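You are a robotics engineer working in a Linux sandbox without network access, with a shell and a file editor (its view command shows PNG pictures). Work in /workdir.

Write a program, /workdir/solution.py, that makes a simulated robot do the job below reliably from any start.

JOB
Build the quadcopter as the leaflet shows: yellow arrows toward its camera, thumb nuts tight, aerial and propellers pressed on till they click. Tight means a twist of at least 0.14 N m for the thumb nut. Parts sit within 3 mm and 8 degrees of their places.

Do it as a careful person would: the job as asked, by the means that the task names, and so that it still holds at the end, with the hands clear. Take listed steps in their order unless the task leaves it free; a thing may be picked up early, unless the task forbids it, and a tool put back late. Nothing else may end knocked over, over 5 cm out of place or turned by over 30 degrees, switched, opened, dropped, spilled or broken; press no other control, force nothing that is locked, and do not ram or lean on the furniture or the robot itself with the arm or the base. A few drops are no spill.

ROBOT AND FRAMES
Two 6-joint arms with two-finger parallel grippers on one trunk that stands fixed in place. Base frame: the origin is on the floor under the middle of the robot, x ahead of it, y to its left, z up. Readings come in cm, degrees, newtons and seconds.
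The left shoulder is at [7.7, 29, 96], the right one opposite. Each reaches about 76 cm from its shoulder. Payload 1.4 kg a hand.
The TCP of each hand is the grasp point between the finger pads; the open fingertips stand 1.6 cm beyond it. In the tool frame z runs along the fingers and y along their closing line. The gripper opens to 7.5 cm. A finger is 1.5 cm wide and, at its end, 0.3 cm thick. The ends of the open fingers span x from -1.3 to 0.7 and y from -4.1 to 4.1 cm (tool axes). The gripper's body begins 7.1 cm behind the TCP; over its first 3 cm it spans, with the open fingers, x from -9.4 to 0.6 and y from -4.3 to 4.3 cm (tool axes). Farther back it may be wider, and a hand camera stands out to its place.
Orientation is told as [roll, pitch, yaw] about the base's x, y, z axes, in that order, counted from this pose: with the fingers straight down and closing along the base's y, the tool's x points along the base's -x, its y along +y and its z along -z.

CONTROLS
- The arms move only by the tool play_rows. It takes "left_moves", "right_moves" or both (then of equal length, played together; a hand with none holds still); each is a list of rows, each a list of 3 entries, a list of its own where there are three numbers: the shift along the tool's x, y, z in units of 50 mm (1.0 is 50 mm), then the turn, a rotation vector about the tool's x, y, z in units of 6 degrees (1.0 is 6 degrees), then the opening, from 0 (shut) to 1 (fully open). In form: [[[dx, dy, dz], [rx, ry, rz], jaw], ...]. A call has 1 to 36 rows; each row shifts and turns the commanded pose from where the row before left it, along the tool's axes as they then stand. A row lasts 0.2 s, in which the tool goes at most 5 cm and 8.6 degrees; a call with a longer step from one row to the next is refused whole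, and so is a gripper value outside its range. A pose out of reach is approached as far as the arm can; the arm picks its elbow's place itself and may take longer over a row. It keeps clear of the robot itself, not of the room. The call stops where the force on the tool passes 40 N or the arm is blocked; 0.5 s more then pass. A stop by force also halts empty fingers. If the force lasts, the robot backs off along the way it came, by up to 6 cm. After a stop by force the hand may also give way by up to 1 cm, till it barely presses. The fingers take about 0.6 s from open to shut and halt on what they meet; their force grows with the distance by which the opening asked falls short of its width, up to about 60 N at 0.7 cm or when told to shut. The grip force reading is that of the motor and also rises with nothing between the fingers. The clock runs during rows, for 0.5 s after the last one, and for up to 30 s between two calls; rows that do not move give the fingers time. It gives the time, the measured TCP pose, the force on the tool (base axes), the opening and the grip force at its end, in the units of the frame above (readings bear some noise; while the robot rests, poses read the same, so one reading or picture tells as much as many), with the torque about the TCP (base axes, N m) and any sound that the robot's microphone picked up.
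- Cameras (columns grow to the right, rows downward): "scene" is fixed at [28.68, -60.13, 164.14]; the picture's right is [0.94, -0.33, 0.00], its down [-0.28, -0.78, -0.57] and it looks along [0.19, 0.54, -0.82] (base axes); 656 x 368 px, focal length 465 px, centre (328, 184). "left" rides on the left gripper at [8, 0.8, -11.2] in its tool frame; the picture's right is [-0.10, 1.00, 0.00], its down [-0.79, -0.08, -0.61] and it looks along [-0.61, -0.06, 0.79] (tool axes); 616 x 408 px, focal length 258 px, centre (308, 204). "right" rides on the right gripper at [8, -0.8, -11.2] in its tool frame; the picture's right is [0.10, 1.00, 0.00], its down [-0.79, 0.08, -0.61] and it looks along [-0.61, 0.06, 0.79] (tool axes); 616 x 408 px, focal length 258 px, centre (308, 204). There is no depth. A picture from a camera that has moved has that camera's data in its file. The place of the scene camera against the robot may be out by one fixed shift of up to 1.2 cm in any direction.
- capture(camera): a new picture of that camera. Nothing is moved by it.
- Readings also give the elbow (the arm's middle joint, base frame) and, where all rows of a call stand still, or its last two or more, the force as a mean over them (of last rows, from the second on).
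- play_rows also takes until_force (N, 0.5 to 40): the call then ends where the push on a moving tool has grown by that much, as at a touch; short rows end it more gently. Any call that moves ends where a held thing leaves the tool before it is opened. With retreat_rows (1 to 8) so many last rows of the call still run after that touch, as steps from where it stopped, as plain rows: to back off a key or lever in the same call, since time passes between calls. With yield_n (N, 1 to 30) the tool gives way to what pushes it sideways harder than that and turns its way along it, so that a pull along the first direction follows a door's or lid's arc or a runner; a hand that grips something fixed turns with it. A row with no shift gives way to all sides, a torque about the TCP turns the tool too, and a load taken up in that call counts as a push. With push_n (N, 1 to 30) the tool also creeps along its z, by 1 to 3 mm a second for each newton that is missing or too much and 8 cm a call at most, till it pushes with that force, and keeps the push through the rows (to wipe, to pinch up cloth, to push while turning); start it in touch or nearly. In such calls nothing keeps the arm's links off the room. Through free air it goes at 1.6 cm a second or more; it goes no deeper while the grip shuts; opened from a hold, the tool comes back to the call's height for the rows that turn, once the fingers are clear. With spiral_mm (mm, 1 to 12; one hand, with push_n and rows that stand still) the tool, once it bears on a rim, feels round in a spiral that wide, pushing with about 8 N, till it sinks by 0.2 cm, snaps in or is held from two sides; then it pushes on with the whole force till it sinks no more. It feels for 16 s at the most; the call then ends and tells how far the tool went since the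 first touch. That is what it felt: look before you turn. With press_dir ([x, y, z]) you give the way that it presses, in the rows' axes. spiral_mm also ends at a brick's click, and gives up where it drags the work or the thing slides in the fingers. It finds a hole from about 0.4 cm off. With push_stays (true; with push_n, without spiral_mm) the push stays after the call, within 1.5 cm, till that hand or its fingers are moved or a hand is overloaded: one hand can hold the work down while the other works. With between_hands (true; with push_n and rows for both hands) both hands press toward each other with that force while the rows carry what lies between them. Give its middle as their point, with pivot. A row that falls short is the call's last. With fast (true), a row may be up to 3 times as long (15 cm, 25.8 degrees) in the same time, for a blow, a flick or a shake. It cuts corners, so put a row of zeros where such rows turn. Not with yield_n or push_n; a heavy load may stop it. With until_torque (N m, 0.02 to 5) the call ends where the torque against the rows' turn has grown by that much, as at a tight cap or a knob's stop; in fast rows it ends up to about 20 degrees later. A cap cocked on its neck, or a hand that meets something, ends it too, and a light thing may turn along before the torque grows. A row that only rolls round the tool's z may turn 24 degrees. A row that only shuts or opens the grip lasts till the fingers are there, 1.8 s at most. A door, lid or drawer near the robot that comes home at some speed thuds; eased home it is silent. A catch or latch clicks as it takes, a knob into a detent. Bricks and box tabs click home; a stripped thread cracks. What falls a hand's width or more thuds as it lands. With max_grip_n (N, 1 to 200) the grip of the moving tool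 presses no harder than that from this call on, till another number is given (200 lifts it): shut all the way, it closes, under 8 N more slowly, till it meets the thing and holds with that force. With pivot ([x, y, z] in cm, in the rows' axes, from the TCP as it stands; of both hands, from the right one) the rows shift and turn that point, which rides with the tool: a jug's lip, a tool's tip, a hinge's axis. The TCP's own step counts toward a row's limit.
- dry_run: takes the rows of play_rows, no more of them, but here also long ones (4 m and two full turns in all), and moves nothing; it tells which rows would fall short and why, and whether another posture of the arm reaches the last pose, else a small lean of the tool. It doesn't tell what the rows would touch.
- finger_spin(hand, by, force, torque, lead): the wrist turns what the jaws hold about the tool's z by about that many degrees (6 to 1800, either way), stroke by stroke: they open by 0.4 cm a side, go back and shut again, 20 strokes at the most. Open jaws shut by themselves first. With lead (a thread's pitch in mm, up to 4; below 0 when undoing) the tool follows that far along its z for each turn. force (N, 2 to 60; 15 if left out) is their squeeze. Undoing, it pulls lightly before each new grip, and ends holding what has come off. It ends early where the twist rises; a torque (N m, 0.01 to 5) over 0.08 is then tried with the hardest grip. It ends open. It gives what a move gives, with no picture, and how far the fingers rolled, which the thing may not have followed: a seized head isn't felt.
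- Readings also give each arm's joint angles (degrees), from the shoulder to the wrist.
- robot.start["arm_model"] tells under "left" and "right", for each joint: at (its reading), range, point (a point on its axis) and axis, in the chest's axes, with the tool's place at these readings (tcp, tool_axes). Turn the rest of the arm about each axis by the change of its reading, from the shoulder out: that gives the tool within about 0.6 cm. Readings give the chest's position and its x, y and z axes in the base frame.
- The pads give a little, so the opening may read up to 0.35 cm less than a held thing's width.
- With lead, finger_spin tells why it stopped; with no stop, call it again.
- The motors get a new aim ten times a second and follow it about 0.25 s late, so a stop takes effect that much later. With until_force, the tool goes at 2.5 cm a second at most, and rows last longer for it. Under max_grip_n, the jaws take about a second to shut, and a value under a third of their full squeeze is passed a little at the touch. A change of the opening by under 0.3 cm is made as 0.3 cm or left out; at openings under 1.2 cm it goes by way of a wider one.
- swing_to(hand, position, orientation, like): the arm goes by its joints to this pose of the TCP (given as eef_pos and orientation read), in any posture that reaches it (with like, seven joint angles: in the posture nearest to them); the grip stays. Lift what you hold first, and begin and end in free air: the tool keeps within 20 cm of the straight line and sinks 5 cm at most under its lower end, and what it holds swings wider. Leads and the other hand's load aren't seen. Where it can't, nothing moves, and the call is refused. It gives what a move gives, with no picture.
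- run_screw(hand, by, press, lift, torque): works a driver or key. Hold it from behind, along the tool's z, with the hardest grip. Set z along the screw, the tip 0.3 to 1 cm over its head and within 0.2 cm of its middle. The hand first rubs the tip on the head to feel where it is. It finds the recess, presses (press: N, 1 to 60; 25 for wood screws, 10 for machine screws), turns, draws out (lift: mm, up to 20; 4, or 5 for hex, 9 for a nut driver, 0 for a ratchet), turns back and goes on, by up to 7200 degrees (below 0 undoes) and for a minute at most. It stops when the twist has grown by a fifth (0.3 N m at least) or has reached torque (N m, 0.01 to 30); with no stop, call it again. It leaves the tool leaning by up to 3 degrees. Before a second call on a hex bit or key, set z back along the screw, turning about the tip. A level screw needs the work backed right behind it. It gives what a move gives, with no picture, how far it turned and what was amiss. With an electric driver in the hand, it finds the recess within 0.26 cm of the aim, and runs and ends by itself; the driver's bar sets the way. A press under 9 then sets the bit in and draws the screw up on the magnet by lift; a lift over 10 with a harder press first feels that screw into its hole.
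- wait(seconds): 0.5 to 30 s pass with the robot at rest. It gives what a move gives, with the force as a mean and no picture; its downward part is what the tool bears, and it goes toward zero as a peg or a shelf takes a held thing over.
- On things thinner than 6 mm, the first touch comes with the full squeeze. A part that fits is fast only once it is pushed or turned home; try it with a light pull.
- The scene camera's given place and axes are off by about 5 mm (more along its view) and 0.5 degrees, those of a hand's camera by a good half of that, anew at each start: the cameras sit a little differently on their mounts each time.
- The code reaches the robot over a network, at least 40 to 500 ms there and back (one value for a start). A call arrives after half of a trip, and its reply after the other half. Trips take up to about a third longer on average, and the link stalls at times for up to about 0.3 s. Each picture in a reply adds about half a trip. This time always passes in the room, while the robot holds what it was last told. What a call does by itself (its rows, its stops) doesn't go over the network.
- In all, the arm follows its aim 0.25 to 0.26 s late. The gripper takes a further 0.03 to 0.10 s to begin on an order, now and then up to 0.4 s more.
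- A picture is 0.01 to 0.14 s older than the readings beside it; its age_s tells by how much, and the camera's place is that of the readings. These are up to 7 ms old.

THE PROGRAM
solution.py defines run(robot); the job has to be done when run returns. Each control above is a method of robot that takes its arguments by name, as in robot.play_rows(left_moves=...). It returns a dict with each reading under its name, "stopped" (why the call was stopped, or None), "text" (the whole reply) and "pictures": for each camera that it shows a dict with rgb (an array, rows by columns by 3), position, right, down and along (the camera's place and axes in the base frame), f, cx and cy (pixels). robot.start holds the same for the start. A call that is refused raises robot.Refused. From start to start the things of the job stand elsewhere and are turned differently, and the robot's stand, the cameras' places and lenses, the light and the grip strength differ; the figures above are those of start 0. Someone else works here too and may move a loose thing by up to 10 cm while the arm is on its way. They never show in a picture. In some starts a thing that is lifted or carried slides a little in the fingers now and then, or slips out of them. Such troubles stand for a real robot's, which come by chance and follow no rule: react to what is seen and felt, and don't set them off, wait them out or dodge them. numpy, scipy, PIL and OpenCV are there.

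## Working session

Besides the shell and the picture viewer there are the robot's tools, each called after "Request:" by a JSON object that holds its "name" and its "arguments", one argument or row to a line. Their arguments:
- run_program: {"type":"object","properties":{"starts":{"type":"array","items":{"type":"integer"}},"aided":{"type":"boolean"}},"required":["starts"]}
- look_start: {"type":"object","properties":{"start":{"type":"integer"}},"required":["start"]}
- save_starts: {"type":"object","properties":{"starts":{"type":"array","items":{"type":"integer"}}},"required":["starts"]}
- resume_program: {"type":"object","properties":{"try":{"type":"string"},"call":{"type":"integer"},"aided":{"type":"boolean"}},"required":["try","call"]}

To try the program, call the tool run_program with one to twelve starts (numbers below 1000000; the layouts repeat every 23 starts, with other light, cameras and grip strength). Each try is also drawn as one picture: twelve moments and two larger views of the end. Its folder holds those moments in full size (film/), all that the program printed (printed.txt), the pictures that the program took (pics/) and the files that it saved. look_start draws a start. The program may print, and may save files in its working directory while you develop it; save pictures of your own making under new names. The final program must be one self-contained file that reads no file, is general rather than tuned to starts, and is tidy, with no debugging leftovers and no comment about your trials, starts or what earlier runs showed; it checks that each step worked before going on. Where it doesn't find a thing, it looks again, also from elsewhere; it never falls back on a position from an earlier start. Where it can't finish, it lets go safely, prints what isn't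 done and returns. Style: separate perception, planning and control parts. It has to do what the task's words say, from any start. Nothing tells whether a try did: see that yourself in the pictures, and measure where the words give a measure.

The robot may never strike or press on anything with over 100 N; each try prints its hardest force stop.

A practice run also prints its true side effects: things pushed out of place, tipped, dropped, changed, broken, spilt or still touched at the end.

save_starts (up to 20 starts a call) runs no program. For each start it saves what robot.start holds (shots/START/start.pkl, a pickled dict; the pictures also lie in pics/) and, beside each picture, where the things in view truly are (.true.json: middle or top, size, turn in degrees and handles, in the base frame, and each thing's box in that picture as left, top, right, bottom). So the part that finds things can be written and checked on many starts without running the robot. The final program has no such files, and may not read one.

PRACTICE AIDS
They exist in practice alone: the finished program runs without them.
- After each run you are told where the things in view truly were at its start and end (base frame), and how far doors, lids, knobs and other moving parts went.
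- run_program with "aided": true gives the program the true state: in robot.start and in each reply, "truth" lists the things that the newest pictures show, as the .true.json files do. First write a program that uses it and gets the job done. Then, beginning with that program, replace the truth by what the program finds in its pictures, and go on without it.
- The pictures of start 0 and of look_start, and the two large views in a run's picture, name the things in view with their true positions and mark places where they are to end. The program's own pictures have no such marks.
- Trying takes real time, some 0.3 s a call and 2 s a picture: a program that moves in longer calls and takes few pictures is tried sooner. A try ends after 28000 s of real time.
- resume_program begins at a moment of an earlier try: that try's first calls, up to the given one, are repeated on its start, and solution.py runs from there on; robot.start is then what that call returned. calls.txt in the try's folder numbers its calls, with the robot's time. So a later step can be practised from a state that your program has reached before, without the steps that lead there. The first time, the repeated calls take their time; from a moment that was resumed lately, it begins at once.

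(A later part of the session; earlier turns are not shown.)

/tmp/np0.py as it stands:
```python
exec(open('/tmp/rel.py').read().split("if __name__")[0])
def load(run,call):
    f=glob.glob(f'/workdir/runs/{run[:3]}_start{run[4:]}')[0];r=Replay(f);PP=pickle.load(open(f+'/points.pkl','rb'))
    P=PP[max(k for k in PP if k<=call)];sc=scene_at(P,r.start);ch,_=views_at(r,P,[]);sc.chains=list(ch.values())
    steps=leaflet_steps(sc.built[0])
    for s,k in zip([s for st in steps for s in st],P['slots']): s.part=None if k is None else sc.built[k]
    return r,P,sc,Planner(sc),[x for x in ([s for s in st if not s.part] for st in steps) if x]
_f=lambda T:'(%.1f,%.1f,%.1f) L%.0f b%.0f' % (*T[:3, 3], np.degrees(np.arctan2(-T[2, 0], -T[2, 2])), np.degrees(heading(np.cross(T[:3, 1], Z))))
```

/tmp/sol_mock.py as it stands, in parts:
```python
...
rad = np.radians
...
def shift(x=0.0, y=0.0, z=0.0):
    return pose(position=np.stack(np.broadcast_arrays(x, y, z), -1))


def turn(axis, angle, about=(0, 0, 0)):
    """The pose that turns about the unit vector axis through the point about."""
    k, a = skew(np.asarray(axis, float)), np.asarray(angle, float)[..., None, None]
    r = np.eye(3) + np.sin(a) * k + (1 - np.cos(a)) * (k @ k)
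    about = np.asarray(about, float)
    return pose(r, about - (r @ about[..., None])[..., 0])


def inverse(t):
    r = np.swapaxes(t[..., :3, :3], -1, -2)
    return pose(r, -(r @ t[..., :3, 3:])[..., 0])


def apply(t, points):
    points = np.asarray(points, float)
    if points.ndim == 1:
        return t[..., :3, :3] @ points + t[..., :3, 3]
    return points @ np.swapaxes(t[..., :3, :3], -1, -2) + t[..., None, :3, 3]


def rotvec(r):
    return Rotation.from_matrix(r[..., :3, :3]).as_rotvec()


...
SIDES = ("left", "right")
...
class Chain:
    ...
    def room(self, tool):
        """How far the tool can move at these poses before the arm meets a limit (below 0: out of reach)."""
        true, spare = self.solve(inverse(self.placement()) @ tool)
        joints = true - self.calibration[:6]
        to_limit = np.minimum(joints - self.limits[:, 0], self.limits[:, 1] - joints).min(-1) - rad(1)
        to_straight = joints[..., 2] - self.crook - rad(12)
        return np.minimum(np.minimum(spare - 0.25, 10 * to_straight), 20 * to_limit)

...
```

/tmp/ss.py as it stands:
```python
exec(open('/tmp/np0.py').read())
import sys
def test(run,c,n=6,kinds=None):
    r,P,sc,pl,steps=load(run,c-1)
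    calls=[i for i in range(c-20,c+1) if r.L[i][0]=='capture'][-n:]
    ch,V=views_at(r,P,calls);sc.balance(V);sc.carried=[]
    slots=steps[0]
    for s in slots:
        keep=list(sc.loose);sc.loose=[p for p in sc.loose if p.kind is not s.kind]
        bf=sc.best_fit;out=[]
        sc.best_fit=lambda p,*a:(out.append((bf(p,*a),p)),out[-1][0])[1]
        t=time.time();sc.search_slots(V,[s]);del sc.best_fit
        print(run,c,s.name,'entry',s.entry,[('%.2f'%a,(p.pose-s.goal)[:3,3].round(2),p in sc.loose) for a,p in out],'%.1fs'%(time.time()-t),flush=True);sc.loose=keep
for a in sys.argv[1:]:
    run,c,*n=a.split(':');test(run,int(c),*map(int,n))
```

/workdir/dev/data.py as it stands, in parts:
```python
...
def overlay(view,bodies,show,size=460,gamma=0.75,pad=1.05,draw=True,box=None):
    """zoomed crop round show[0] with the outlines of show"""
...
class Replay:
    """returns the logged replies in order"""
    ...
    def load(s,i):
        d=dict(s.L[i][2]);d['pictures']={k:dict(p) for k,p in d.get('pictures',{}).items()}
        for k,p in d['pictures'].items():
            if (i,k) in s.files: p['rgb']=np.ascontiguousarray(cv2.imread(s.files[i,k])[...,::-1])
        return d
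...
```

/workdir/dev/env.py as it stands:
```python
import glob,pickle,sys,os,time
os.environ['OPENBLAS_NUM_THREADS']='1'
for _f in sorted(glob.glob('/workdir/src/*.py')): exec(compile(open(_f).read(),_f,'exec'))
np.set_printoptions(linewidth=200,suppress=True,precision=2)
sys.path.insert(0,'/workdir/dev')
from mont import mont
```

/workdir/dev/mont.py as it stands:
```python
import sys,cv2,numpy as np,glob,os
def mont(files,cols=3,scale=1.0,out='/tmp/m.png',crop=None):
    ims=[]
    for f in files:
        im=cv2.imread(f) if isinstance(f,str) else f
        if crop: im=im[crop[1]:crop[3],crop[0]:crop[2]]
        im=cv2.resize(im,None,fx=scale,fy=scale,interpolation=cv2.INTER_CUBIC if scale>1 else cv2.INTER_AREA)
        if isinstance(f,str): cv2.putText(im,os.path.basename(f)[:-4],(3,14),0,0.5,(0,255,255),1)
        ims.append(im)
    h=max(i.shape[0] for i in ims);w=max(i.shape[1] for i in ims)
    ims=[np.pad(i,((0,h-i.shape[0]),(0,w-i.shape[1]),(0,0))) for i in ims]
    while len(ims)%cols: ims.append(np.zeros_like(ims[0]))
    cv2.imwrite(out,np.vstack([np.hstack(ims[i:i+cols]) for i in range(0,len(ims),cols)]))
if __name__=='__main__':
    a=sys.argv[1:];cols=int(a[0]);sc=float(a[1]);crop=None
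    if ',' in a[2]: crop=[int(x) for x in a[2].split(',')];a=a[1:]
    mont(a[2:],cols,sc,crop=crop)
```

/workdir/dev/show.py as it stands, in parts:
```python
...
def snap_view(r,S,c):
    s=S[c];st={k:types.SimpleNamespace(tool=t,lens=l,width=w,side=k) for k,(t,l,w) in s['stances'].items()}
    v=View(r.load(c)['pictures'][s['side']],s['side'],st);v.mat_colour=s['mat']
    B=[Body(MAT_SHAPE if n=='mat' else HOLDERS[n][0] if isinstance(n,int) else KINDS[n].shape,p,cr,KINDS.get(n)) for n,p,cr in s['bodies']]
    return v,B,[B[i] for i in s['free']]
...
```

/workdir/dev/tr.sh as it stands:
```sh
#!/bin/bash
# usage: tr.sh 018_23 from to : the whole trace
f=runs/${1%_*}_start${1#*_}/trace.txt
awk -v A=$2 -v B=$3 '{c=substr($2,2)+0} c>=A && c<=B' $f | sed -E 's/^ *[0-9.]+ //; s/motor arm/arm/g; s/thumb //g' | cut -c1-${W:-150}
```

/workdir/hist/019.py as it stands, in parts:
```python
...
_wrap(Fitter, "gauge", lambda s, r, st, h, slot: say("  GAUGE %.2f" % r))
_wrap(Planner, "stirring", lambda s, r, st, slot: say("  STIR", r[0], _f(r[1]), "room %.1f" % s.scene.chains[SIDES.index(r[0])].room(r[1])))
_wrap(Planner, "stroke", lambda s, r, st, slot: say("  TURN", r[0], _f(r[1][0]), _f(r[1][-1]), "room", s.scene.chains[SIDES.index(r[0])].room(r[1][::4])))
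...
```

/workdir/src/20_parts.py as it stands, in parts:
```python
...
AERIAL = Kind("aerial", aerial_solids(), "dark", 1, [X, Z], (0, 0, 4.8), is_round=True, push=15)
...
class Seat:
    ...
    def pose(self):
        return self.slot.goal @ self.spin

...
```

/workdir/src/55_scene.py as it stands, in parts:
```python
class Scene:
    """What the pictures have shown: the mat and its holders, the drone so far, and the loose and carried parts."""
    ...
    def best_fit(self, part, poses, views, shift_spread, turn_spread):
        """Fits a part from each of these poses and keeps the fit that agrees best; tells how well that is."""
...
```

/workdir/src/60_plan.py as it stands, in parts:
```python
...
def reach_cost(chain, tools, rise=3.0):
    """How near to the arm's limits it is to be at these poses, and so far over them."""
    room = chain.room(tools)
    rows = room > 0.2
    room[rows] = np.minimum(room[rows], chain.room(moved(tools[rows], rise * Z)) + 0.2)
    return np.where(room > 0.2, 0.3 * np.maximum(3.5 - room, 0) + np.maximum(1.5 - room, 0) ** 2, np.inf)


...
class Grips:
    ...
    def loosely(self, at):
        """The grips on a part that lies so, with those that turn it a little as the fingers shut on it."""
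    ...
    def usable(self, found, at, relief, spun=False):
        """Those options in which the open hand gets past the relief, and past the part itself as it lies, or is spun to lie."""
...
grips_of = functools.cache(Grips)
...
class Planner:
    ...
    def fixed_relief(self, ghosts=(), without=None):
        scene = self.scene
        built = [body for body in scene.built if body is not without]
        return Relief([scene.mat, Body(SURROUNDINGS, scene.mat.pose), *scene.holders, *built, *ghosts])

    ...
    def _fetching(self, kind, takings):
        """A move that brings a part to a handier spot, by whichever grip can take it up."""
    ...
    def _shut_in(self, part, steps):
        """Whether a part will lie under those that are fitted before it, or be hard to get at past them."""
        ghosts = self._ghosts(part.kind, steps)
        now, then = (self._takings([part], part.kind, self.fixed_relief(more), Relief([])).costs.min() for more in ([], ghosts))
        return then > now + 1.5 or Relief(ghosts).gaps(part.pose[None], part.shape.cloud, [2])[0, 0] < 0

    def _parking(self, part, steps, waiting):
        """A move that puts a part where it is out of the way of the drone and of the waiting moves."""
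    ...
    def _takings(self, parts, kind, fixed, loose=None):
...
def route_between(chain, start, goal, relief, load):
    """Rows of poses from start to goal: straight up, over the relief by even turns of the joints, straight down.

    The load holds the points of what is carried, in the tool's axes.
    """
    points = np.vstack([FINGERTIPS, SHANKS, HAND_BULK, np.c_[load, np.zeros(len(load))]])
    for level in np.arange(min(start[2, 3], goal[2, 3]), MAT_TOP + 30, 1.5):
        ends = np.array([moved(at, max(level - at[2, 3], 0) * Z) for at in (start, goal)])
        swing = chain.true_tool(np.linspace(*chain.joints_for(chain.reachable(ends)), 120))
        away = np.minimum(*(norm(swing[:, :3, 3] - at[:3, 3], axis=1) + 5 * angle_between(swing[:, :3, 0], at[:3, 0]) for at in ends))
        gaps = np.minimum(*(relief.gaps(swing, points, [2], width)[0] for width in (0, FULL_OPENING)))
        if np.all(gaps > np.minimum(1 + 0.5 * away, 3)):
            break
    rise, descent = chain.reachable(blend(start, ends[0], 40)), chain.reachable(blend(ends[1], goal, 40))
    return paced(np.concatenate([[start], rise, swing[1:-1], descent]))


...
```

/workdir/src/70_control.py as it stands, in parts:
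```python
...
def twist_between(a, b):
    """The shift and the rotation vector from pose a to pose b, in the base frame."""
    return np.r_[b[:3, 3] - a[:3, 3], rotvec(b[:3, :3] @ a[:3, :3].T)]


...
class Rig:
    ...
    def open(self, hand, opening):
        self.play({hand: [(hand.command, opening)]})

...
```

```bash
cd /workdir; python3 /tmp/ss.py 026_102:372 026_103:461 026_104:252 026_104:459 026_147:301 026_105:548 026_95:686 026_100:714 2>&1 | cut -c1-150; W=170 dev/tr.sh 026_100 113 122 | cut -c1-200;  W=170 dev/tr.sh 026_104 200 258 | grep -vE "glide|measure" | cut -c1-200
```

```text
026_102 372 front left spacer entry 3.1999999999999993 [('0.01', array([-0.24, -0.01,  2.45]), False)] 0.3s
026_102 372 front right spacer entry 3.1999999999999993 [('0.01', array([-0.24,  0.19,  3.22]), False)] 0.2s
026_102 372 rear right spacer entry 3.1999999999999993 [('0.01', array([-0.02, -0.01,  3.45]), False)] 0.2s
026_103 461 controller deck entry 0.9999999999999991 [('0.01', array([-0.2 ,  0.07,  0.26]), False)] 0.3s
026_104 252 front left orange motor arm entry 4.5 [('0.01', array([-0.13, -0.03,  4.54]), False)] 0.7s
026_104 252 front right orange motor arm entry 4.5 [('0.01', array([-0.03, -0.17,  2.36]), False)] 0.7s
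026_104 459 front right orange motor arm entry 4.5 [('0.04', array([0.45, 0.43, 0.9 ]), False)] 0.8s
026_147 301 power board entry 3.4999999999999996 [('0.06', array([0.18, 0.19, 2.56]), False)] 0.7s
026_105 548 front left thumb nut entry 0.6999999999999993 [('0.00', array([ 0.01, -0.  ,  0.76]), False)] 0.0s
026_105 548 front right thumb nut entry 0.6999999999999993 [('0.00', array([ 0.  , -0.02, -0.08]), False)] 0.0s
026_105 548 rear left thumb nut entry 0.6999999999999993 [('0.01', array([ 0.03, -0.06,  0.1 ]), False)] 0.0s
026_95 686 aerial entry 1.0 [('0.05', array([-0.22,  0.21,  0.77]), False)] 0.0s
026_100 714 front left green propeller entry 0.8200000000000003 [('0.01', array([ 0.08, -0.06,  0.06]), False)] 0.9s
026_100 714 front right white propeller entry 0.8200000000000003 [('0.04', array([ 0.06, -0.08,  0.83]), False)] 0.5s
026_100 714 rear right green propeller entry 0.8200000000000003 [('0.02', array([-0.04,  0.12, -0.33]), False)] 1.2s
026_100 714 rear left white propeller entry 0.8200000000000003 [('0.16', array([-0.06, -0.01,  0.83]), False)] 1.2s
#113 glide [ 0. 0. 30. 0. 0. 0.] miss [ 2.1 1.6 6.3 0.4 -0.7 0.1] F [12.6 4.4 -1.4] 
#115 measure [0.49] [-0.1 -0. -0.4 0.4 -0.1 0.1] fix [ 0.6 1.4 0.5 -0. 0. 0.2] [ 2.7 -2.2 0.8 0.1 0.2 0.4]
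#115 IN PLACE rear right blue arm [ 0.2 0.5 -0.1 0.1 -0.7 -0.2] 0.49
#115 FITTED rear right blue arm False
#115 MOVE blue arm left (55.8,28.7,77.7) L56 b-90 -> (61.4,-12.6,77.7) L55 b-45 rear left blue arm cost 8.3
#116 !! travel left False [ 38.5 12. -6.3 2.8 -11.6 0.2] other (44.3,-40.0,95.8) L15 b0
#116 taken False w 3.28/1.56 
#116 MOVE blue arm left (55.8,28.7,77.7) L56 b-90 -> (61.4,-12.6,77.7) L55 b-45 rear left blue arm cost 9.0
#117 !! travel left False [ 36.7 8.7 -5.5 2.6 -11.1 0.1] other (44.3,-40.0,95.8) L15 b0
#117 taken False w 2.58/1.56 
#117 MOVE blue arm left (55.8,28.7,77.7) L56 b-90 -> (61.4,-12.6,77.7) L55 b-45 rear left blue arm cost 8.4
#118 !! travel left False [ 37.5 9. -4.7 2.5 -11.1 0.1] other (44.3,-40.0,95.8) L15 b0
#118 taken False w 3.28/1.56 
#118 MOVE blue arm left (55.8,28.7,77.7) L56 b-90 -> (61.4,-12.6,77.7) L55 b-45 rear left blue arm cost 8.8
#119 !! travel left False [ 37.5 9.3 -4.3 2.5 -11.1 0.1] other (44.3,-40.0,95.8) L15 b0
#119 taken False w 3.28/1.56 
#119 MOVE blue arm left (55.5,28.7,77.7) L56 b-78 -> (61.4,-12.6,77.7) L55 b-45 rear left blue arm cost 10.7
#120 travel left True [-2.5 -0.7 -4. 0.2 0.4 -0.2] other (44.3,-40.0,95.8) L15 b0
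#121 refit blue arm 0.48 [ 0.1 1. 0.3 -0.1 -0.1 0. ]
#122 glide [ 2.6 1.7 -53.3 -0.3 -0.5 0.2] miss [-0. 0.4 -0.8 0.1 0.1 0.1] F [ 0.1 -1. 0.6] 
#200 IN PLACE rear right blue arm [ 0.7 0.8 -0.6 0.5 -0.2 0.2] 0.42
#200 FITTED rear right blue arm False
#200 MOVE orange arm left (47.3,37.9,77.0) L11 b93 -> (48.5,12.7,77.6) L20 b-45 front right orange arm cost 1.4
#201 travel left True [ 1.4 1.9 3. 0.1 -0.4 -0.2] other (44.1,-39.9,95.9) L15 b0
#202 refit orange arm 0.41 [-1.4 0.8 -0.8 0.1 -0.3 -0. ]
#210 taken True w 1.52/1.56 [-1.2 0.3 -0.5 0.1 0.2 -0. ]
#211 travel left True [-1.3 2.1 -2. 0.2 0.3 0.5] other (49.7,-6.2,84.2) L7 b-9
#215 travel left True [-2.9 2.2 -5.2 0.6 0.8 0.2] other (55.7,-3.9,82.0) L20 b7
#219 travel left True [-2.3 0.5 -4.8 0.3 0.5 -0. ] other (45.2,-5.9,84.8) L41 b-7
#223 travel left True [-3.5 0.5 -7. 0.8 1. -0.1] other (45.8,-5.2,85.7) L41 b0
#226 SET ASIDE
#227 !! REGAIN left [ 8.3 -5.1 28.4 -1.2 -2.6 -0.3]
#229 !! REGAIN left [ 9.8 -5. 28.3 -1.4 -2.9 -0.1]
#230 !! travel left False [10.4 -5.2 29.8 -1.8 -3. -0.1] other (44.0,-40.0,96.1) L15 b-0
#231 !! REGAIN left [ 2.6 -28. 28.6 -6.8 -1.2 -0.9]
#233 !! REGAIN left [ 2.4 -27.8 28.5 -6.8 -1.1 -0.9]
#234 !! travel left False [ 2.1 -30.2 30.8 -7.3 -1. -0.8] other (44.0,-40.0,96.1) L15 b-0
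#235 !! REGAIN left [ 12. -33.3 28. -8. -2.8 -2.4]
#237 !! REGAIN left [ 11.8 -32.9 28.1 -7.8 -3.1 -2.3]
#238 !! travel left False [ 12. -35.5 29.6 -8.4 -3.1 -2.1] other (44.1,-40.0,96.1) L15 b-0
#239 !! stopped in row 6 (left hand): the force on the tool changed by as much as was asked; the commanded pose now lies on the row's line, as far along as the tool got
#239 !! REGAIN left [0. 0. 0. 0. 0. 0.]
#243 SEARCH [45.34 17.27 83.55]
#244 travel left True [-0.9 -0.3 0.1 0.1 0.3 -0.3] other (50.9,8.9,86.9) L31 b142
#247 travel left True [-0.3 -0.9 0.8 0.4 -0.1 -0.1] other (45.6,5.1,85.4) L42 b26
#250 travel left True [-0.2 1. -1.5 -0.1 0.2 -0.1] other (30.3,-47.9,100.0) L15 b-0
#252 SEARCHED [45.34 17.27 76. ] gone [] found [('orange arm', array([52.42, 18.51, 76.27]), np.float64(0.01), 0.22)] missing []
#253 travel left True [-0.8 -0.8 -2.3 0.1 0.3 -0.5] other (46.4,-6.2,83.4) L19 b133
#256 travel left True [-0.3 -1. 0. 0.5 0.1 0.2] other (48.9,-6.5,82.9) L27 b-17
#258 MOVE orange arm left (47.6,20.9,77.2) L50 b-96 -> (50.4,33.1,79.5) L-40 b96 spot cost 11.7
```

```bash
cd /workdir; grep -E "aerial|NO MOVE" runs/026_start98/trace.txt | cut -c1-220
```

```text
  89.3 #48 MOVE aerial right (69.3,-4.4,78.6) L53 b50 -> (37.7,-13.7,79.5) L-9 b49 spot cost 23.3
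 102.8 #50 refit aerial 0.23 [ 5. -0.2 4.6 0.2 -1.2 -0.1]
 113.2 #59 refit aerial 0.16 [ 4.2 0.1 -1. 0.1 0.8 -0.2]
 136.7 #70 refit aerial 0.23 [-9.9 -0.9 -0.9 -0.3 -1.4 -1.3]
1444.5 #761 NO MOVE
1444.5 #761 LOST aerial [72.22 -2.8 75.75]
1461.2 #770 SEARCHED [72.22 -2.8 76. ] gone [] found [('aerial', array([72.14, -2.65, 75.92]), np.float64(0.48), 0.27)] missing []
1461.2 #770 NO MOVE
1508.2 #806 NO MOVE
1508.2 #806 LOST aerial [72.34 -2.75 75.83]
1531.5 #815 SEARCHED [72.34 -2.75 76. ] gone [] found [('aerial', array([72.26, -2.8 , 75.83]), np.float64(0.47), 0.21)] missing []
1531.5 #815 MOVE aerial right (69.2,-2.4,77.5) L51 b-16 -> (42.1,-5.6,77.5) L59 b-3 spot cost 7.6
1538.4 #817 refit aerial 0.06 [ 0.3 -0.2 0.3 0.2 0.5 -1.1]
1538.4 #817 LOST aerial [72.32 -2.77 75.89]
1554.7 #826 SEARCHED [72.32 -2.77 76. ] gone [] found [] missing [('aerial', 1)]
1604.0 #862 SEARCHED gone [] found [('aerial', array([72.24, -2.76, 75.86]), np.float64(0.48), 0.26)] missing []
1604.0 #862 MOVE aerial right (69.2,-2.3,77.6) L50 b-18 -> (41.4,-10.4,77.6) L59 b-27 spot cost 11.0
1613.8 #864 refit aerial 0.20 [ 0.4 0.2 0.1 -0.2 0. 0.4]
1637.1 #882 refit aerial 0.13 [ 2. 0. 0.2 -0.1 1.2 -4. ]
1637.1 #882 MOVE aerial left (43.7,-10.3,77.4) L-12 b-168 -> (56.1,-8.0,87.6) L60 b-75 aerial cost 6.5
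1641.9 #884 refit aerial 0.38 [ 2.5 -3.6 0.4 -0.8 -0. -5.1]
1653.6 #895 ADAPTED [-7.8 13.5 8. -8.2 -8.6 9. ] aerial (55.7,-7.9,87.6) L51 b-61
1661.4 #899 ADAPTED [ 1.7 0.3 -2.4 -0.2 -0.8 0.2] aerial (55.9,-8.2,87.6) L51 b-62
1685.8 #917 FITTED aerial True
```

```bash
cd /workdir; W=200 dev/tr.sh 026_104 210 240 | cut -c1-190 | head -44; sed -n 88,215p src/70_control.py
```

```text
#210 taken True w 1.52/1.56 [-1.2 0.3 -0.5 0.1 0.2 -0. ]
#211 travel left True [-1.3 2.1 -2. 0.2 0.3 0.5] other (49.7,-6.2,84.2) L7 b-9
#212 glide [ 1.3 -2.1 -8. -0.2 -0.3 -0.5] miss [-1.5 0.8 2.8 0.2 0.5 0.1] F [ 3.1 -0.5 1.5] 
#214 measure [0.01] [-0.8 -0.2 0.2 0. 0.6 -0.2] fix [ 0.4 1.5 -0.4 -0.1 0.2 -0.4] [-1.7 -0.7 -0.6 0.2 -0.1 -0. ]
#215 travel left True [-2.9 2.2 -5.2 0.6 0.8 0.2] other (55.7,-3.9,82.0) L20 b7
#216 glide [ 2.9 -2.2 -4.8 -0.6 -0.8 -0.2] miss [-1.7 1. 3. 0.3 0.4 -0.1] F [ 1.1 -0.3 2.6] 
#218 measure [0.01] [-0.9 -0.6 0.7 -0.3 0.1 0.7] fix [ 0.3 1.2 -0.4 -0.1 0.1 -0.3] [-1.3 -1. -0.6 0.3 -0. 0.1]
#219 travel left True [-2.3 0.5 -4.8 0.3 0.5 -0. ] other (45.2,-5.9,84.8) L41 b-7
#220 glide [ 2.3 -0.5 -5.2 -0.3 -0.5 0. ] miss [-1.6 0.3 2.3 0.1 0.5 -0.1] F [-4.5 1.9 2.4] 
#222 measure [0.01] [-0.6 -0.3 3.2 -0.4 1. 0.6] fix [-0.3 -0.7 -0.7 -0.1 0.1 -0.2] [-1.5 -0.1 0.4 -0. 0.1 -0.1]
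#223 travel left True [-3.5 0.5 -7. 0.8 1. -0.1] other (45.8,-5.2,85.7) L41 b0
#224 glide [ 3.5 -0.5 -3. -0.8 -1. 0.1] miss [ 0.8 0.2 1.1 -0.1 -0.1 0.2] F [-3.5 0.4 0. ] 
#226 measure [0.01] [ 1.9 -0.5 -2.2 0.6 1. -0.1] fix [-0.2 -0.8 -0.2 -0. 0. -0.2] [-0.9 1.5 0.4 -0.2 0.1 -0.2]
#226 SET ASIDE
#227 !! REGAIN left [ 8.3 -5.1 28.4 -1.2 -2.6 -0.3]
#229 !! REGAIN left [ 9.8 -5. 28.3 -1.4 -2.9 -0.1]
#230 !! travel left False [10.4 -5.2 29.8 -1.8 -3. -0.1] other (44.0,-40.0,96.1) L15 b-0
#231 !! REGAIN left [ 2.6 -28. 28.6 -6.8 -1.2 -0.9]
#233 !! REGAIN left [ 2.4 -27.8 28.5 -6.8 -1.1 -0.9]
#234 !! travel left False [ 2.1 -30.2 30.8 -7.3 -1. -0.8] other (44.0,-40.0,96.1) L15 b-0
#235 !! REGAIN left [ 12. -33.3 28. -8. -2.8 -2.4]
#237 !! REGAIN left [ 11.8 -32.9 28.1 -7.8 -3.1 -2.3]
#238 !! travel left False [ 12. -35.5 29.6 -8.4 -3.1 -2.1] other (44.1,-40.0,96.1) L15 b-0
#239 !! stopped in row 6 (left hand): the force on the tool changed by as much as was asked; the commanded pose now lies on the row's line, as far along as the tool got
#239 !! REGAIN left [0. 0. 0. 0. 0. 0.]


class Rig:
    """Sends rows to both hands, takes pictures and keeps the readings."""
    ROWS, STROKES = 36, 6

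    def __init__(self, robot):
        self.robot, self.heard = robot, ""
        self.hands = [Hand(robot.start, side) for side in SIDES]

    def hand(self, side):
        return self.hands[SIDES.index(side)]

    def other(self, hand):
        return self.hands[hand is self.hands[0]]

    def play(self, moves, free=False, **options):
        """Plays lists of (commanded pose, opening) for one hand or both; tells why it was stopped, if it was."""
        before = {hand: hand.stance.read for hand in moves}
        rows = {hand.side: self._rows(hand, steps, 3 if "fast" in options else 1) for hand, steps in moves.items()}
        count = max(map(len, rows.values()))
        for own in rows.values():
            own += [[[0, 0, 0], [0, 0, 0], own[-1][2]]] * (count - len(own))
        size = math.ceil(count / math.ceil(count / self.ROWS))
        told = ""
        for first in range(0, count, size):
            reply = self.robot.play_rows(**{side + "_moves": own[first:first + size] for side, own in rows.items()}, **options)
            self._take(reply, moves)
            if reply["stopped"]:
                for hand in [] if "until_torque" in options else moves:
                    self.regain(hand)
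                return reply["stopped"]
            told += reply["text"]
        for hand, steps in moves.items():
            if f"{hand.side} hand out of reach" in told:
                self.regain(hand)
            elif free and not hand.strays():
                hand.learn(before[hand], [command for command, _ in steps])
        return None

    def regain(self, hand):
        """Ends any doubt about a hand's command by sending the arm to where it is."""
        position, orientation, joints = hand.readings
        hand.command = hand.stance.read
        with contextlib.suppress(self.robot.Refused):
            self._take(self.robot.swing_to(hand=hand.side, position=position, orientation=orientation, like=joints), [hand])

    def _take(self, reply, moving):
        self.heard += str(reply.get("heard", ""))
        for hand in self.hands:
            hand.take(reply)
            if hand in moving and reply["stopped"]:
                hand.command = hand.stance.read
        for hand in self.hands:
            if hand.held and hand.stance.width < (0.15 if "left the tool" in str(reply["stopped"]) else 0.4 * hand.held_width - 0.1):
                raise Dropped(hand)

    @staticmethod
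    def _rows(hand, steps, pace):
        """The rows to these steps. The robot counts in hundredths of a cm and of a degree, so each row makes up for the last."""
        rows = []
        for target, opening in steps:
            way = offset(hand.command, target)
            for command in blend(hand.command, target, max(1, math.ceil(max(norm(way[:3]) / 4.9, norm(way[3:]) / rad(8.5)) / pace))):
                step = offset(hand.command, command)
                cm, degrees = step[:3].round(2), np.degrees(step[3:]).round(2)
                rows.append([(cm / 5).tolist(), (degrees / 6).tolist(), float(min(opening / FULL_OPENING, 1))])
                hand.command, hand.opening = hand.command @ nudge(np.r_[cm, rad(degrees)]), opening
        return rows

    def follow(self, routes):
        """Moves hands along routes through free air, each to end with its opening; tells whether all went well."""
        moves = {}
        for hand, (route, opening) in routes.items():
            hand.stance.fix = np.eye(4)
            commands = hand.commands_for(route)
            moves[hand] = [(command, hand.opening if k < 2 else opening) for k, command in enumerate([*commands, commands[-1]])]
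        if self.play(moves, free=True):
            return False
        astray = [hand for hand in moves if hand.strays()]
        for hand in astray:
            self.regain(hand)
        return not astray

    def trace(self, hand, route, opening=None, free=False, **options):
        """Leads a hand along a short route, a pose a row; given an opening, the fingers go there first."""
        first = [] if opening is None else [(hand.command, opening)]
        opening = hand.opening if opening is None else opening
        return self.play({hand: first + [(command, opening) for command in hand.led(np.array(route))]}, free, **options)

    def glide(self, hand, target, speed=0.8, free=True):
        """Moves a hand straight to a near target, by up to so many cm a row and easing out."""
        way = twist_between(hand.tool, target)
        count = math.ceil(max(norm(way[:3]), 12 * norm(way[3:])) / speed + 1.2)
        shares = 1 - (1 - np.arange(1, count + 1) / count) ** 1.6
        return self.trace(hand, [twisted(hand.tool, share * way) for share in shares], free=free)

    def settle(self, hand, target, level=0.06, height=0.12, tries=4):
        """Glides to a target till the readings put the TCP that near to it, or show that something holds it off."""
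        before = np.inf
        for _ in range(tries):
            miss = twist_between(hand.tool, target)
            there = norm(miss[:2]) < level and abs(miss[2]) < height and norm(miss[3:]) < rad(0.6)
            if there or norm(miss[:3]) > max(0.45, 0.75 * before) or self.glide(hand, target):
                return
            before = norm(miss[:3])

    def press(self, hand, poses, forces, aslant=False):
        """Takes the held part, or else the shut hand, through these poses while it presses down with these forces."""
        tools = np.array(poses) @ inverse(hand.held.pose if hand.held else np.eye(4))
        return self.play({hand: [(command, 0) for command in hand.led(tools, forces, aslant)]})

    def ratchet(self, hand, tools, opening, squeeze):
        """Swings a hand from the last of these poses back to the first with one opening and on with the other, over and over."""
        first, middle, last = tools[[0, len(tools) // 2, -1]]
        route = np.array([middle, first, first, middle, last, last] * self.STROKES)
        return self.play({hand: list(zip(hand.led(route), ([opening] * 3 + [squeeze] * 3) * self.STROKES))}, fast=True)

    def regrip(self, hand, tools, opening):
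        """Opens a hand that is at one of these poses, takes it back through them to the first, and shuts it."""
        nearest = np.argmin(angle_between(tools[:, :3, 1], hand.tool[:3, 1]))
        self.trace(hand, tools[nearest::-1], opening, free=True)
        self.shut(hand, rows=1)

    def shut(self, hand, gently=False, rows=4):
        self.play({hand: [(hand.command, 0)] * rows}, max_grip_n=20 if gently else 200)

    def open(self, hand, opening):
```

```bash
cd /workdir; python3 - <<'EOF'
exec(open('/workdir/dev/env.py').read());exec(open('/workdir/dev/data.py').read())
r=Replay('/workdir/runs/026_start104')
ims=[next(iter(r.load(c)['pictures'].values()))['rgb'][...,::-1] for c in (210,213,214,218,222,226)]
cv2.imwrite('/tmp/m.png',cv2.resize(np.vstack([np.hstack(ims[:3]),np.hstack(ims[3:])]),None,fx=.8,fy=.8))
EOF
```

```text
(no output)
```

View /tmp/m.png

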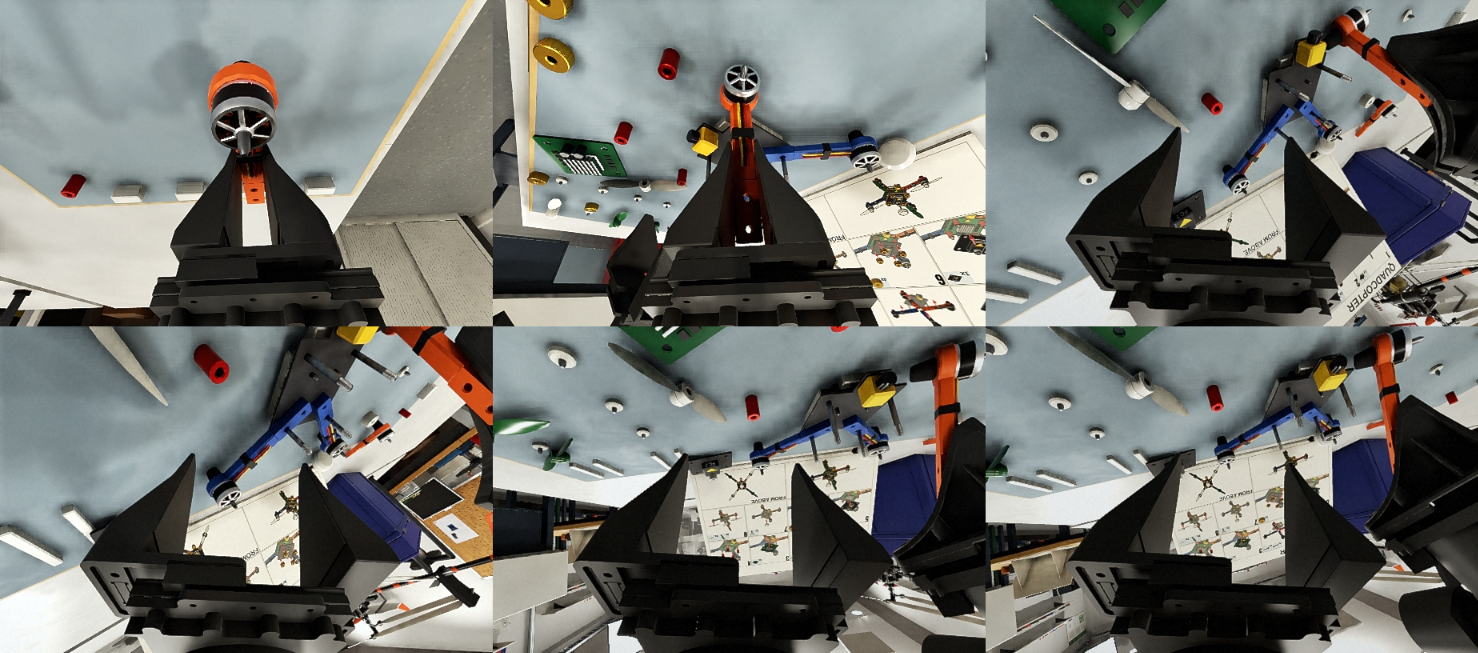

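```bash
cd /workdir; cat > /tmp/ih.py <<'EOF'
exec(open('/workdir/dev/show.py').read().split("if __name__")[0])
folder='/workdir/runs/026_start104';r=Replay(folder);S=pickle.load(open(folder+'/snaps.pkl','rb'))
for cs in ((213,214),(217,218),(221,222)):
    V=[snap_view(r,S,c)[0] for c in cs];_,B,F=snap_view(r,S,cs[0]);part=[b for b in B if b.carrier][0]
    sc=Scene.__new__(Scene);sc.mat,sc.holders,sc.built,sc.loose,sc.carried=B[0],[],[],[b for b in B[1:] if b is not part],[part]
    before=part.pose;pads=np.array([0,0,.9]);out=[]
    for a in range(-100,101,10):
        s=sc.best_fit(part,[turn(Y,rad(a),pads)@before],V,(0.3,.06,.3),(3,8,3));out.append((a,round(s,2)))
        if s>.2: print('  ',a,s,twist_between(before,part.pose)*[1,1,1,57,57,57])
    print(cs,[o for o in out if o[1]>.04])
EOF
time python3 /tmp/ih.py
```

```text
Traceback (most recent call last):
  File "/tmp/ih.py", line 8, in <module>
    s=sc.best_fit(part,[turn(Y,rad(a),pads)@before],V,(0.3,.06,.3),(3,8,3));out.append((a,round(s,2)))
  File "/workdir/src/55_scene.py", line 98, in best_fit
    Fit(views, self.bodies, Unknowns({part: part.belief(shift_spread, turn_spread)}, [], [])).run(round(6 + 25 * np.max(shift_spread)), 7, 4)
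    ~~~~~~~~~~~~~~~~~~~~~~~~~~~~~~~~~~~~~~~~~~~~~~~~~~~~~~~~~~~~~~~~~~~~~~~~~~~~~~~~~~~~~~~~~~~~~^^^^^^^^^^^^^^^^^^^^^^^^^^^^^^^^^^^^^^^^^^^^
  File "/workdir/src/45_fit.py", line 183, in run
    self._step(tolerance)
    ~~~~~~~~~~^^^^^^^^^^^
  File "/workdir/src/45_fit.py", line 202, in _step
    (square, pull), rates = outline.equations(tolerance), self._rates(outline)
                                                          ~~~~~~~~~~~^^^^^^^^^
  File "/workdir/src/45_fit.py", line 197, in _rates
    return self.unknowns.rates(links)
           ~~~~~~~~~~~~~~~~~~~^^^^^^^
  File "/workdir/src/40_views.py", line 102, in rates
    if thing in self.slots:
       ^^^^^^^^^^^^^^^^^^^
TypeError: unhashable type: 'types.SimpleNamespace'

real	0m0.732s
user	0m0.679s
sys	0m0.052s
```

```bash
cd /workdir; sed -i "s/^folder=/class NS:\n    def __init__(s,**k): s.__dict__.update(k)\ntypes=NS(SimpleNamespace=NS)\nfolder=/" /tmp/ih.py; time python3 /tmp/ih.py 2>&1 | tail -20
```

```text
(213, 214) []
(217, 218) []
(221, 222) []
real	0m2.828s
user	0m2.776s
sys	0m0.052s
```

```bash
cd /workdir; cat > /tmp/ih2.py <<'EOF'
exec(open('/tmp/ih.py').read().split("for cs in")[0])
cs=(213,214)
V=[snap_view(r,S,c)[0] for c in cs];_,B,F=snap_view(r,S,cs[0]);part=[b for b in B if b.carrier][0]
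sc=Scene.__new__(Scene);sc.mat,sc.holders,sc.built,sc.loose,sc.carried=B[0],[],[],[b for b in B[1:] if b is not part],[part]
before=part.pose;pads=np.array([0,0,.9]);out=[];print(before.round(2))
for a in range(-100,101,10):
  for dx in (-2,-1,0,1,2):
   for dz in (-1,0,1):
    s=sc.best_fit(part,[turn(Y,rad(a),pads)@before@shift(dx,0,dz)],V,(0.3,.06,.3),(3,8,3));out.append((s,a,dx,dz,part.pose))
out.sort(key=lambda o:-o[0])
for s,a,dx,dz,p in out[:5]: print('%.2f'%s,a,dx,dz,'pads in part',apply(inverse(p),pads).round(2),'was',apply(inverse(before),pads).round(2),np.degrees(rotvec(p@inverse(before))).round())
part.pose=out[0][4]
cv2.imwrite('/tmp/m.png',np.hstack([overlay(v,B,[part],600,pad=1.3) for v in V]))
EOF
time python3 /tmp/ih2.py 2>&1 | tail -20
```

```text
[[ 0.83  0.45 -0.32 -3.25]
 [ 0.48 -0.88 -0.01 -1.92]
 [-0.29 -0.15 -0.95  2.02]
 [ 0.    0.    0.    1.  ]]
0.05 100 2 1 pads in part [ 1.64 -0.23 -1.18] was [ 3.93 -0.05 -0.01] [ 0. 99.  0.]
0.05 100 -1 1 pads in part [ 4.61 -0.17 -1.18] was [ 3.93 -0.05 -0.01] [  2. 105.  -5.]
0.04 90 2 1 pads in part [ 1.87 -0.21 -1.14] was [ 3.93 -0.05 -0.01] [-1. 92.  6.]
0.04 100 1 1 pads in part [ 2.83 -0.05 -1.19] was [ 3.93 -0.05 -0.01] [ -1. 101.  -1.]
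0.04 80 2 1 pads in part [ 1.79 -0.13 -1.05] was [ 3.93 -0.05 -0.01] [-0. 89.  4.]
real	0m11.958s
user	0m11.917s
sys	0m0.044s
```

View /tmp/m.png

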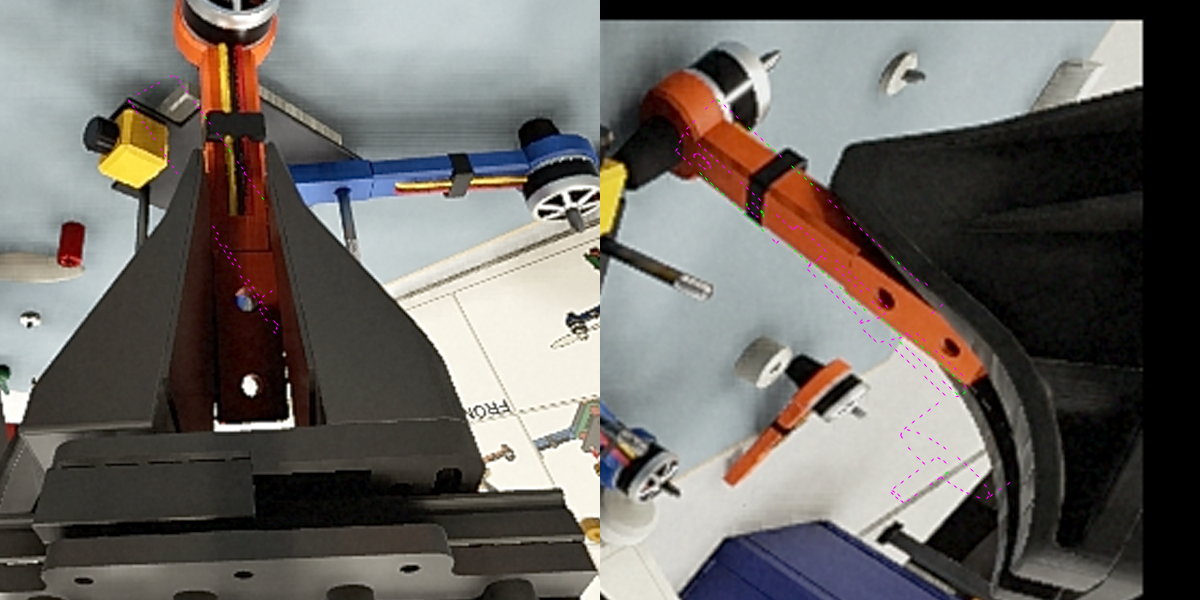

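```bash
cd /workdir; sed -i 's/^before=part.pose;/before=[p for n,p,c in S[210]["bodies"] if c][0];/' /tmp/ih2.py; sed -i 's/out\[:5\]/out[:12]/' /tmp/ih2.py; time python3 /tmp/ih2.py 2>&1 | tail -20
```

```text
[[ 0.94 -0.   -0.35 -3.73]
 [ 0.   -1.    0.    0.03]
 [-0.35 -0.   -0.94  2.16]
 [ 0.    0.    0.    1.  ]]
0.18 -90 1 -1 pads in part [2.99 0.17 1.85] was [ 3.93  0.04 -0.11] [ 11. -77.   5.]
0.15 -80 1 -1 pads in part [2.96 0.17 1.76] was [ 3.93  0.04 -0.11] [  9. -79.   3.]
0.10 -80 0 -1 pads in part [3.05 0.16 1.5 ] was [ 3.93  0.04 -0.11] [  7. -81.   1.]
0.09 -90 0 -1 pads in part [3.11 0.14 1.36] was [ 3.93  0.04 -0.11] [  7. -83.   2.]
0.07 80 1 -1 pads in part [2.76 0.01 0.77] was [ 3.93  0.04 -0.11] [-1. 79.  1.]
0.06 70 2 -1 pads in part [2.29 0.04 0.71] was [ 3.93  0.04 -0.11] [ 1. 74. -1.]
0.06 -100 1 -1 pads in part [2.6  0.14 1.57] was [ 3.93  0.04 -0.11] [  4. -87.  -0.]
0.06 -70 0 -1 pads in part [3.63 0.11 1.34] was [ 3.93  0.04 -0.11] [  3. -71.   0.]
0.06 -90 1 0 pads in part [ 2.89 -0.01  0.19] was [ 3.93  0.04 -0.11] [  6. -94.   3.]
0.06 -100 1 0 pads in part [ 2.83 -0.03  0.08] was [ 3.93  0.04 -0.11] [  9. -97.   4.]
0.06 -90 2 -1 pads in part [2.34 0.09 1.07] was [ 3.93  0.04 -0.11] [  5. -90.   1.]
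0.06 90 0 -1 pads in part [3.87 0.03 0.76] was [ 3.93  0.04 -0.11] [-0. 91.  1.]
real	0m11.346s
user	0m11.318s
sys	0m0.032s
```

```bash
cd /workdir; cat > /tmp/ae.py <<'EOF'
exec(open('/tmp/np0.py').read())
for run,call in (('026_98',36),('026_98',59),('026_98',761),('026_98',770),('026_98',806),('026_98',815),('026_98',862)):
    r,P,sc,pl,steps=load(run,call);part=[p for p in sc.loose if p.kind is AERIAL][0];kind=AERIAL
    tk=pl._takings([part],kind,pl.fixed_relief());f=pl._fetching(kind,tk)
    g=grips_of(kind);lo=g.loosely(part.pose);us=g.usable(lo,part.pose,pl.fixed_relief());rc=reach_cost(sc.chains[1],us.tools);rl=reach_cost(sc.chains[1],lo.tools)
    show=lambda m: m and ('%.1f'%m.cost,_f(m.taking.pose@m.grip),'w%.1f/%.1f'%(m.width,m.taking.opening),'room %.1f'%sc.chains[SIDES.index(m.side)].room((m.taking.pose@m.grip)[None])[0])
    print(call,part.pose[:3,3].round(1),part.pose[:3,2].round(2),'take %.1f (%d)'%(tk.costs.min(),np.isfinite(tk.costs).sum()),'loose',len(lo.costs),'reachable',np.isfinite(rl).sum(),'usable',len(us.costs),'both',np.isfinite(rc).sum(),show(f),'shut',pl._shut_in(part,steps) if call<100 else '',call<100 and show(pl._parking(part,steps,[])))
EOF
python3 /tmp/ae.py; python3 dev/show.py 026_98 50 817 864; grep -n "^def aerial_solids" -A8 src/20_parts.py; grep -n "^AERIAL" src/20_parts.py
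```

```text
36 [75.1 -3.2 74.3] [-0.88  0.1   0.47] take 11.8 (2) loose 114102 reachable 1677 usable 7517 both 4 ('11.8', '(69.3,-4.4,78.6) L53 b50', 'w1.5/4.3', 'room 0.2') shut True ('24.2', '(69.3,-4.4,78.6) L53 b50', 'w1.5/4.3', 'room 0.2')
59 [76.1 -3.1 74.6] [-0.88  0.1   0.46] take 6.8 (8) loose 111942 reachable 1125 usable 7127 both 14 ('6.8', '(70.0,-2.6,77.8) L51 b-6', 'w3.8/5.5', 'room 1.4') shut True ('11.3', '(54.9,-20.2,77.0) L42 b-8', 'w1.6/3.3', 'room 14.3')
761 [75.2 -3.2 74.2] [-0.88  0.11  0.46] take inf (0) loose 111510 reachable 1597 usable 4500 both 0 None shut  False
770 [75.1 -3.  74.3] [-0.87  0.1   0.48] take inf (0) loose 112023 reachable 1870 usable 5205 both 0 None shut  False
806 [75.3 -3.1 74.2] [-0.87  0.1   0.49] take inf (0) loose 89127 reachable 1649 usable 2141 both 0 None shut  False
815 [75.2 -3.2 74.2] [-0.88  0.11  0.47] take 7.3 (1) loose 111996 reachable 1500 usable 4656 both 1 ('7.3', '(69.2,-2.4,77.5) L51 b-16', 'w3.8/5.5', 'room 0.5') shut  False
862 [75.2 -3.2 74.2] [-0.87  0.12  0.48] take 7.1 (1) loose 89424 reachable 1615 usable 2233 both 1 ('7.1', '(69.2,-2.3,77.6) L50 b-18', 'w3.8/5.5', 'room 0.5') shut  False
101:def aerial_solids():
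102-    """Origin: the tip of the pin; z points to the head."""
103-    return [lathe([(0.15, 0), (0.27, 0.2), (0.27, 1.08)], "mixed", sides=8), rod(0.62, (1.08, 1.8), "dark", sides=12),
104-            rod(0.3, (1.8, 5.29), "dark", sides=8), lathe([(1.9, 5.29), (1.9, 6.37), (1.52, 6.78)], "white")]
105-
106-
107-def propeller_solids(colour, pitch):
108-    """Origin: the mouth of the bore; x runs along the blades."""
109-    a = np.arange(14) * 2 * np.pi / 14
194:AERIAL = Kind("aerial", aerial_solids(), "dark", 1, [X, Z], (0, 0, 4.8), is_round=True, push=15)
```

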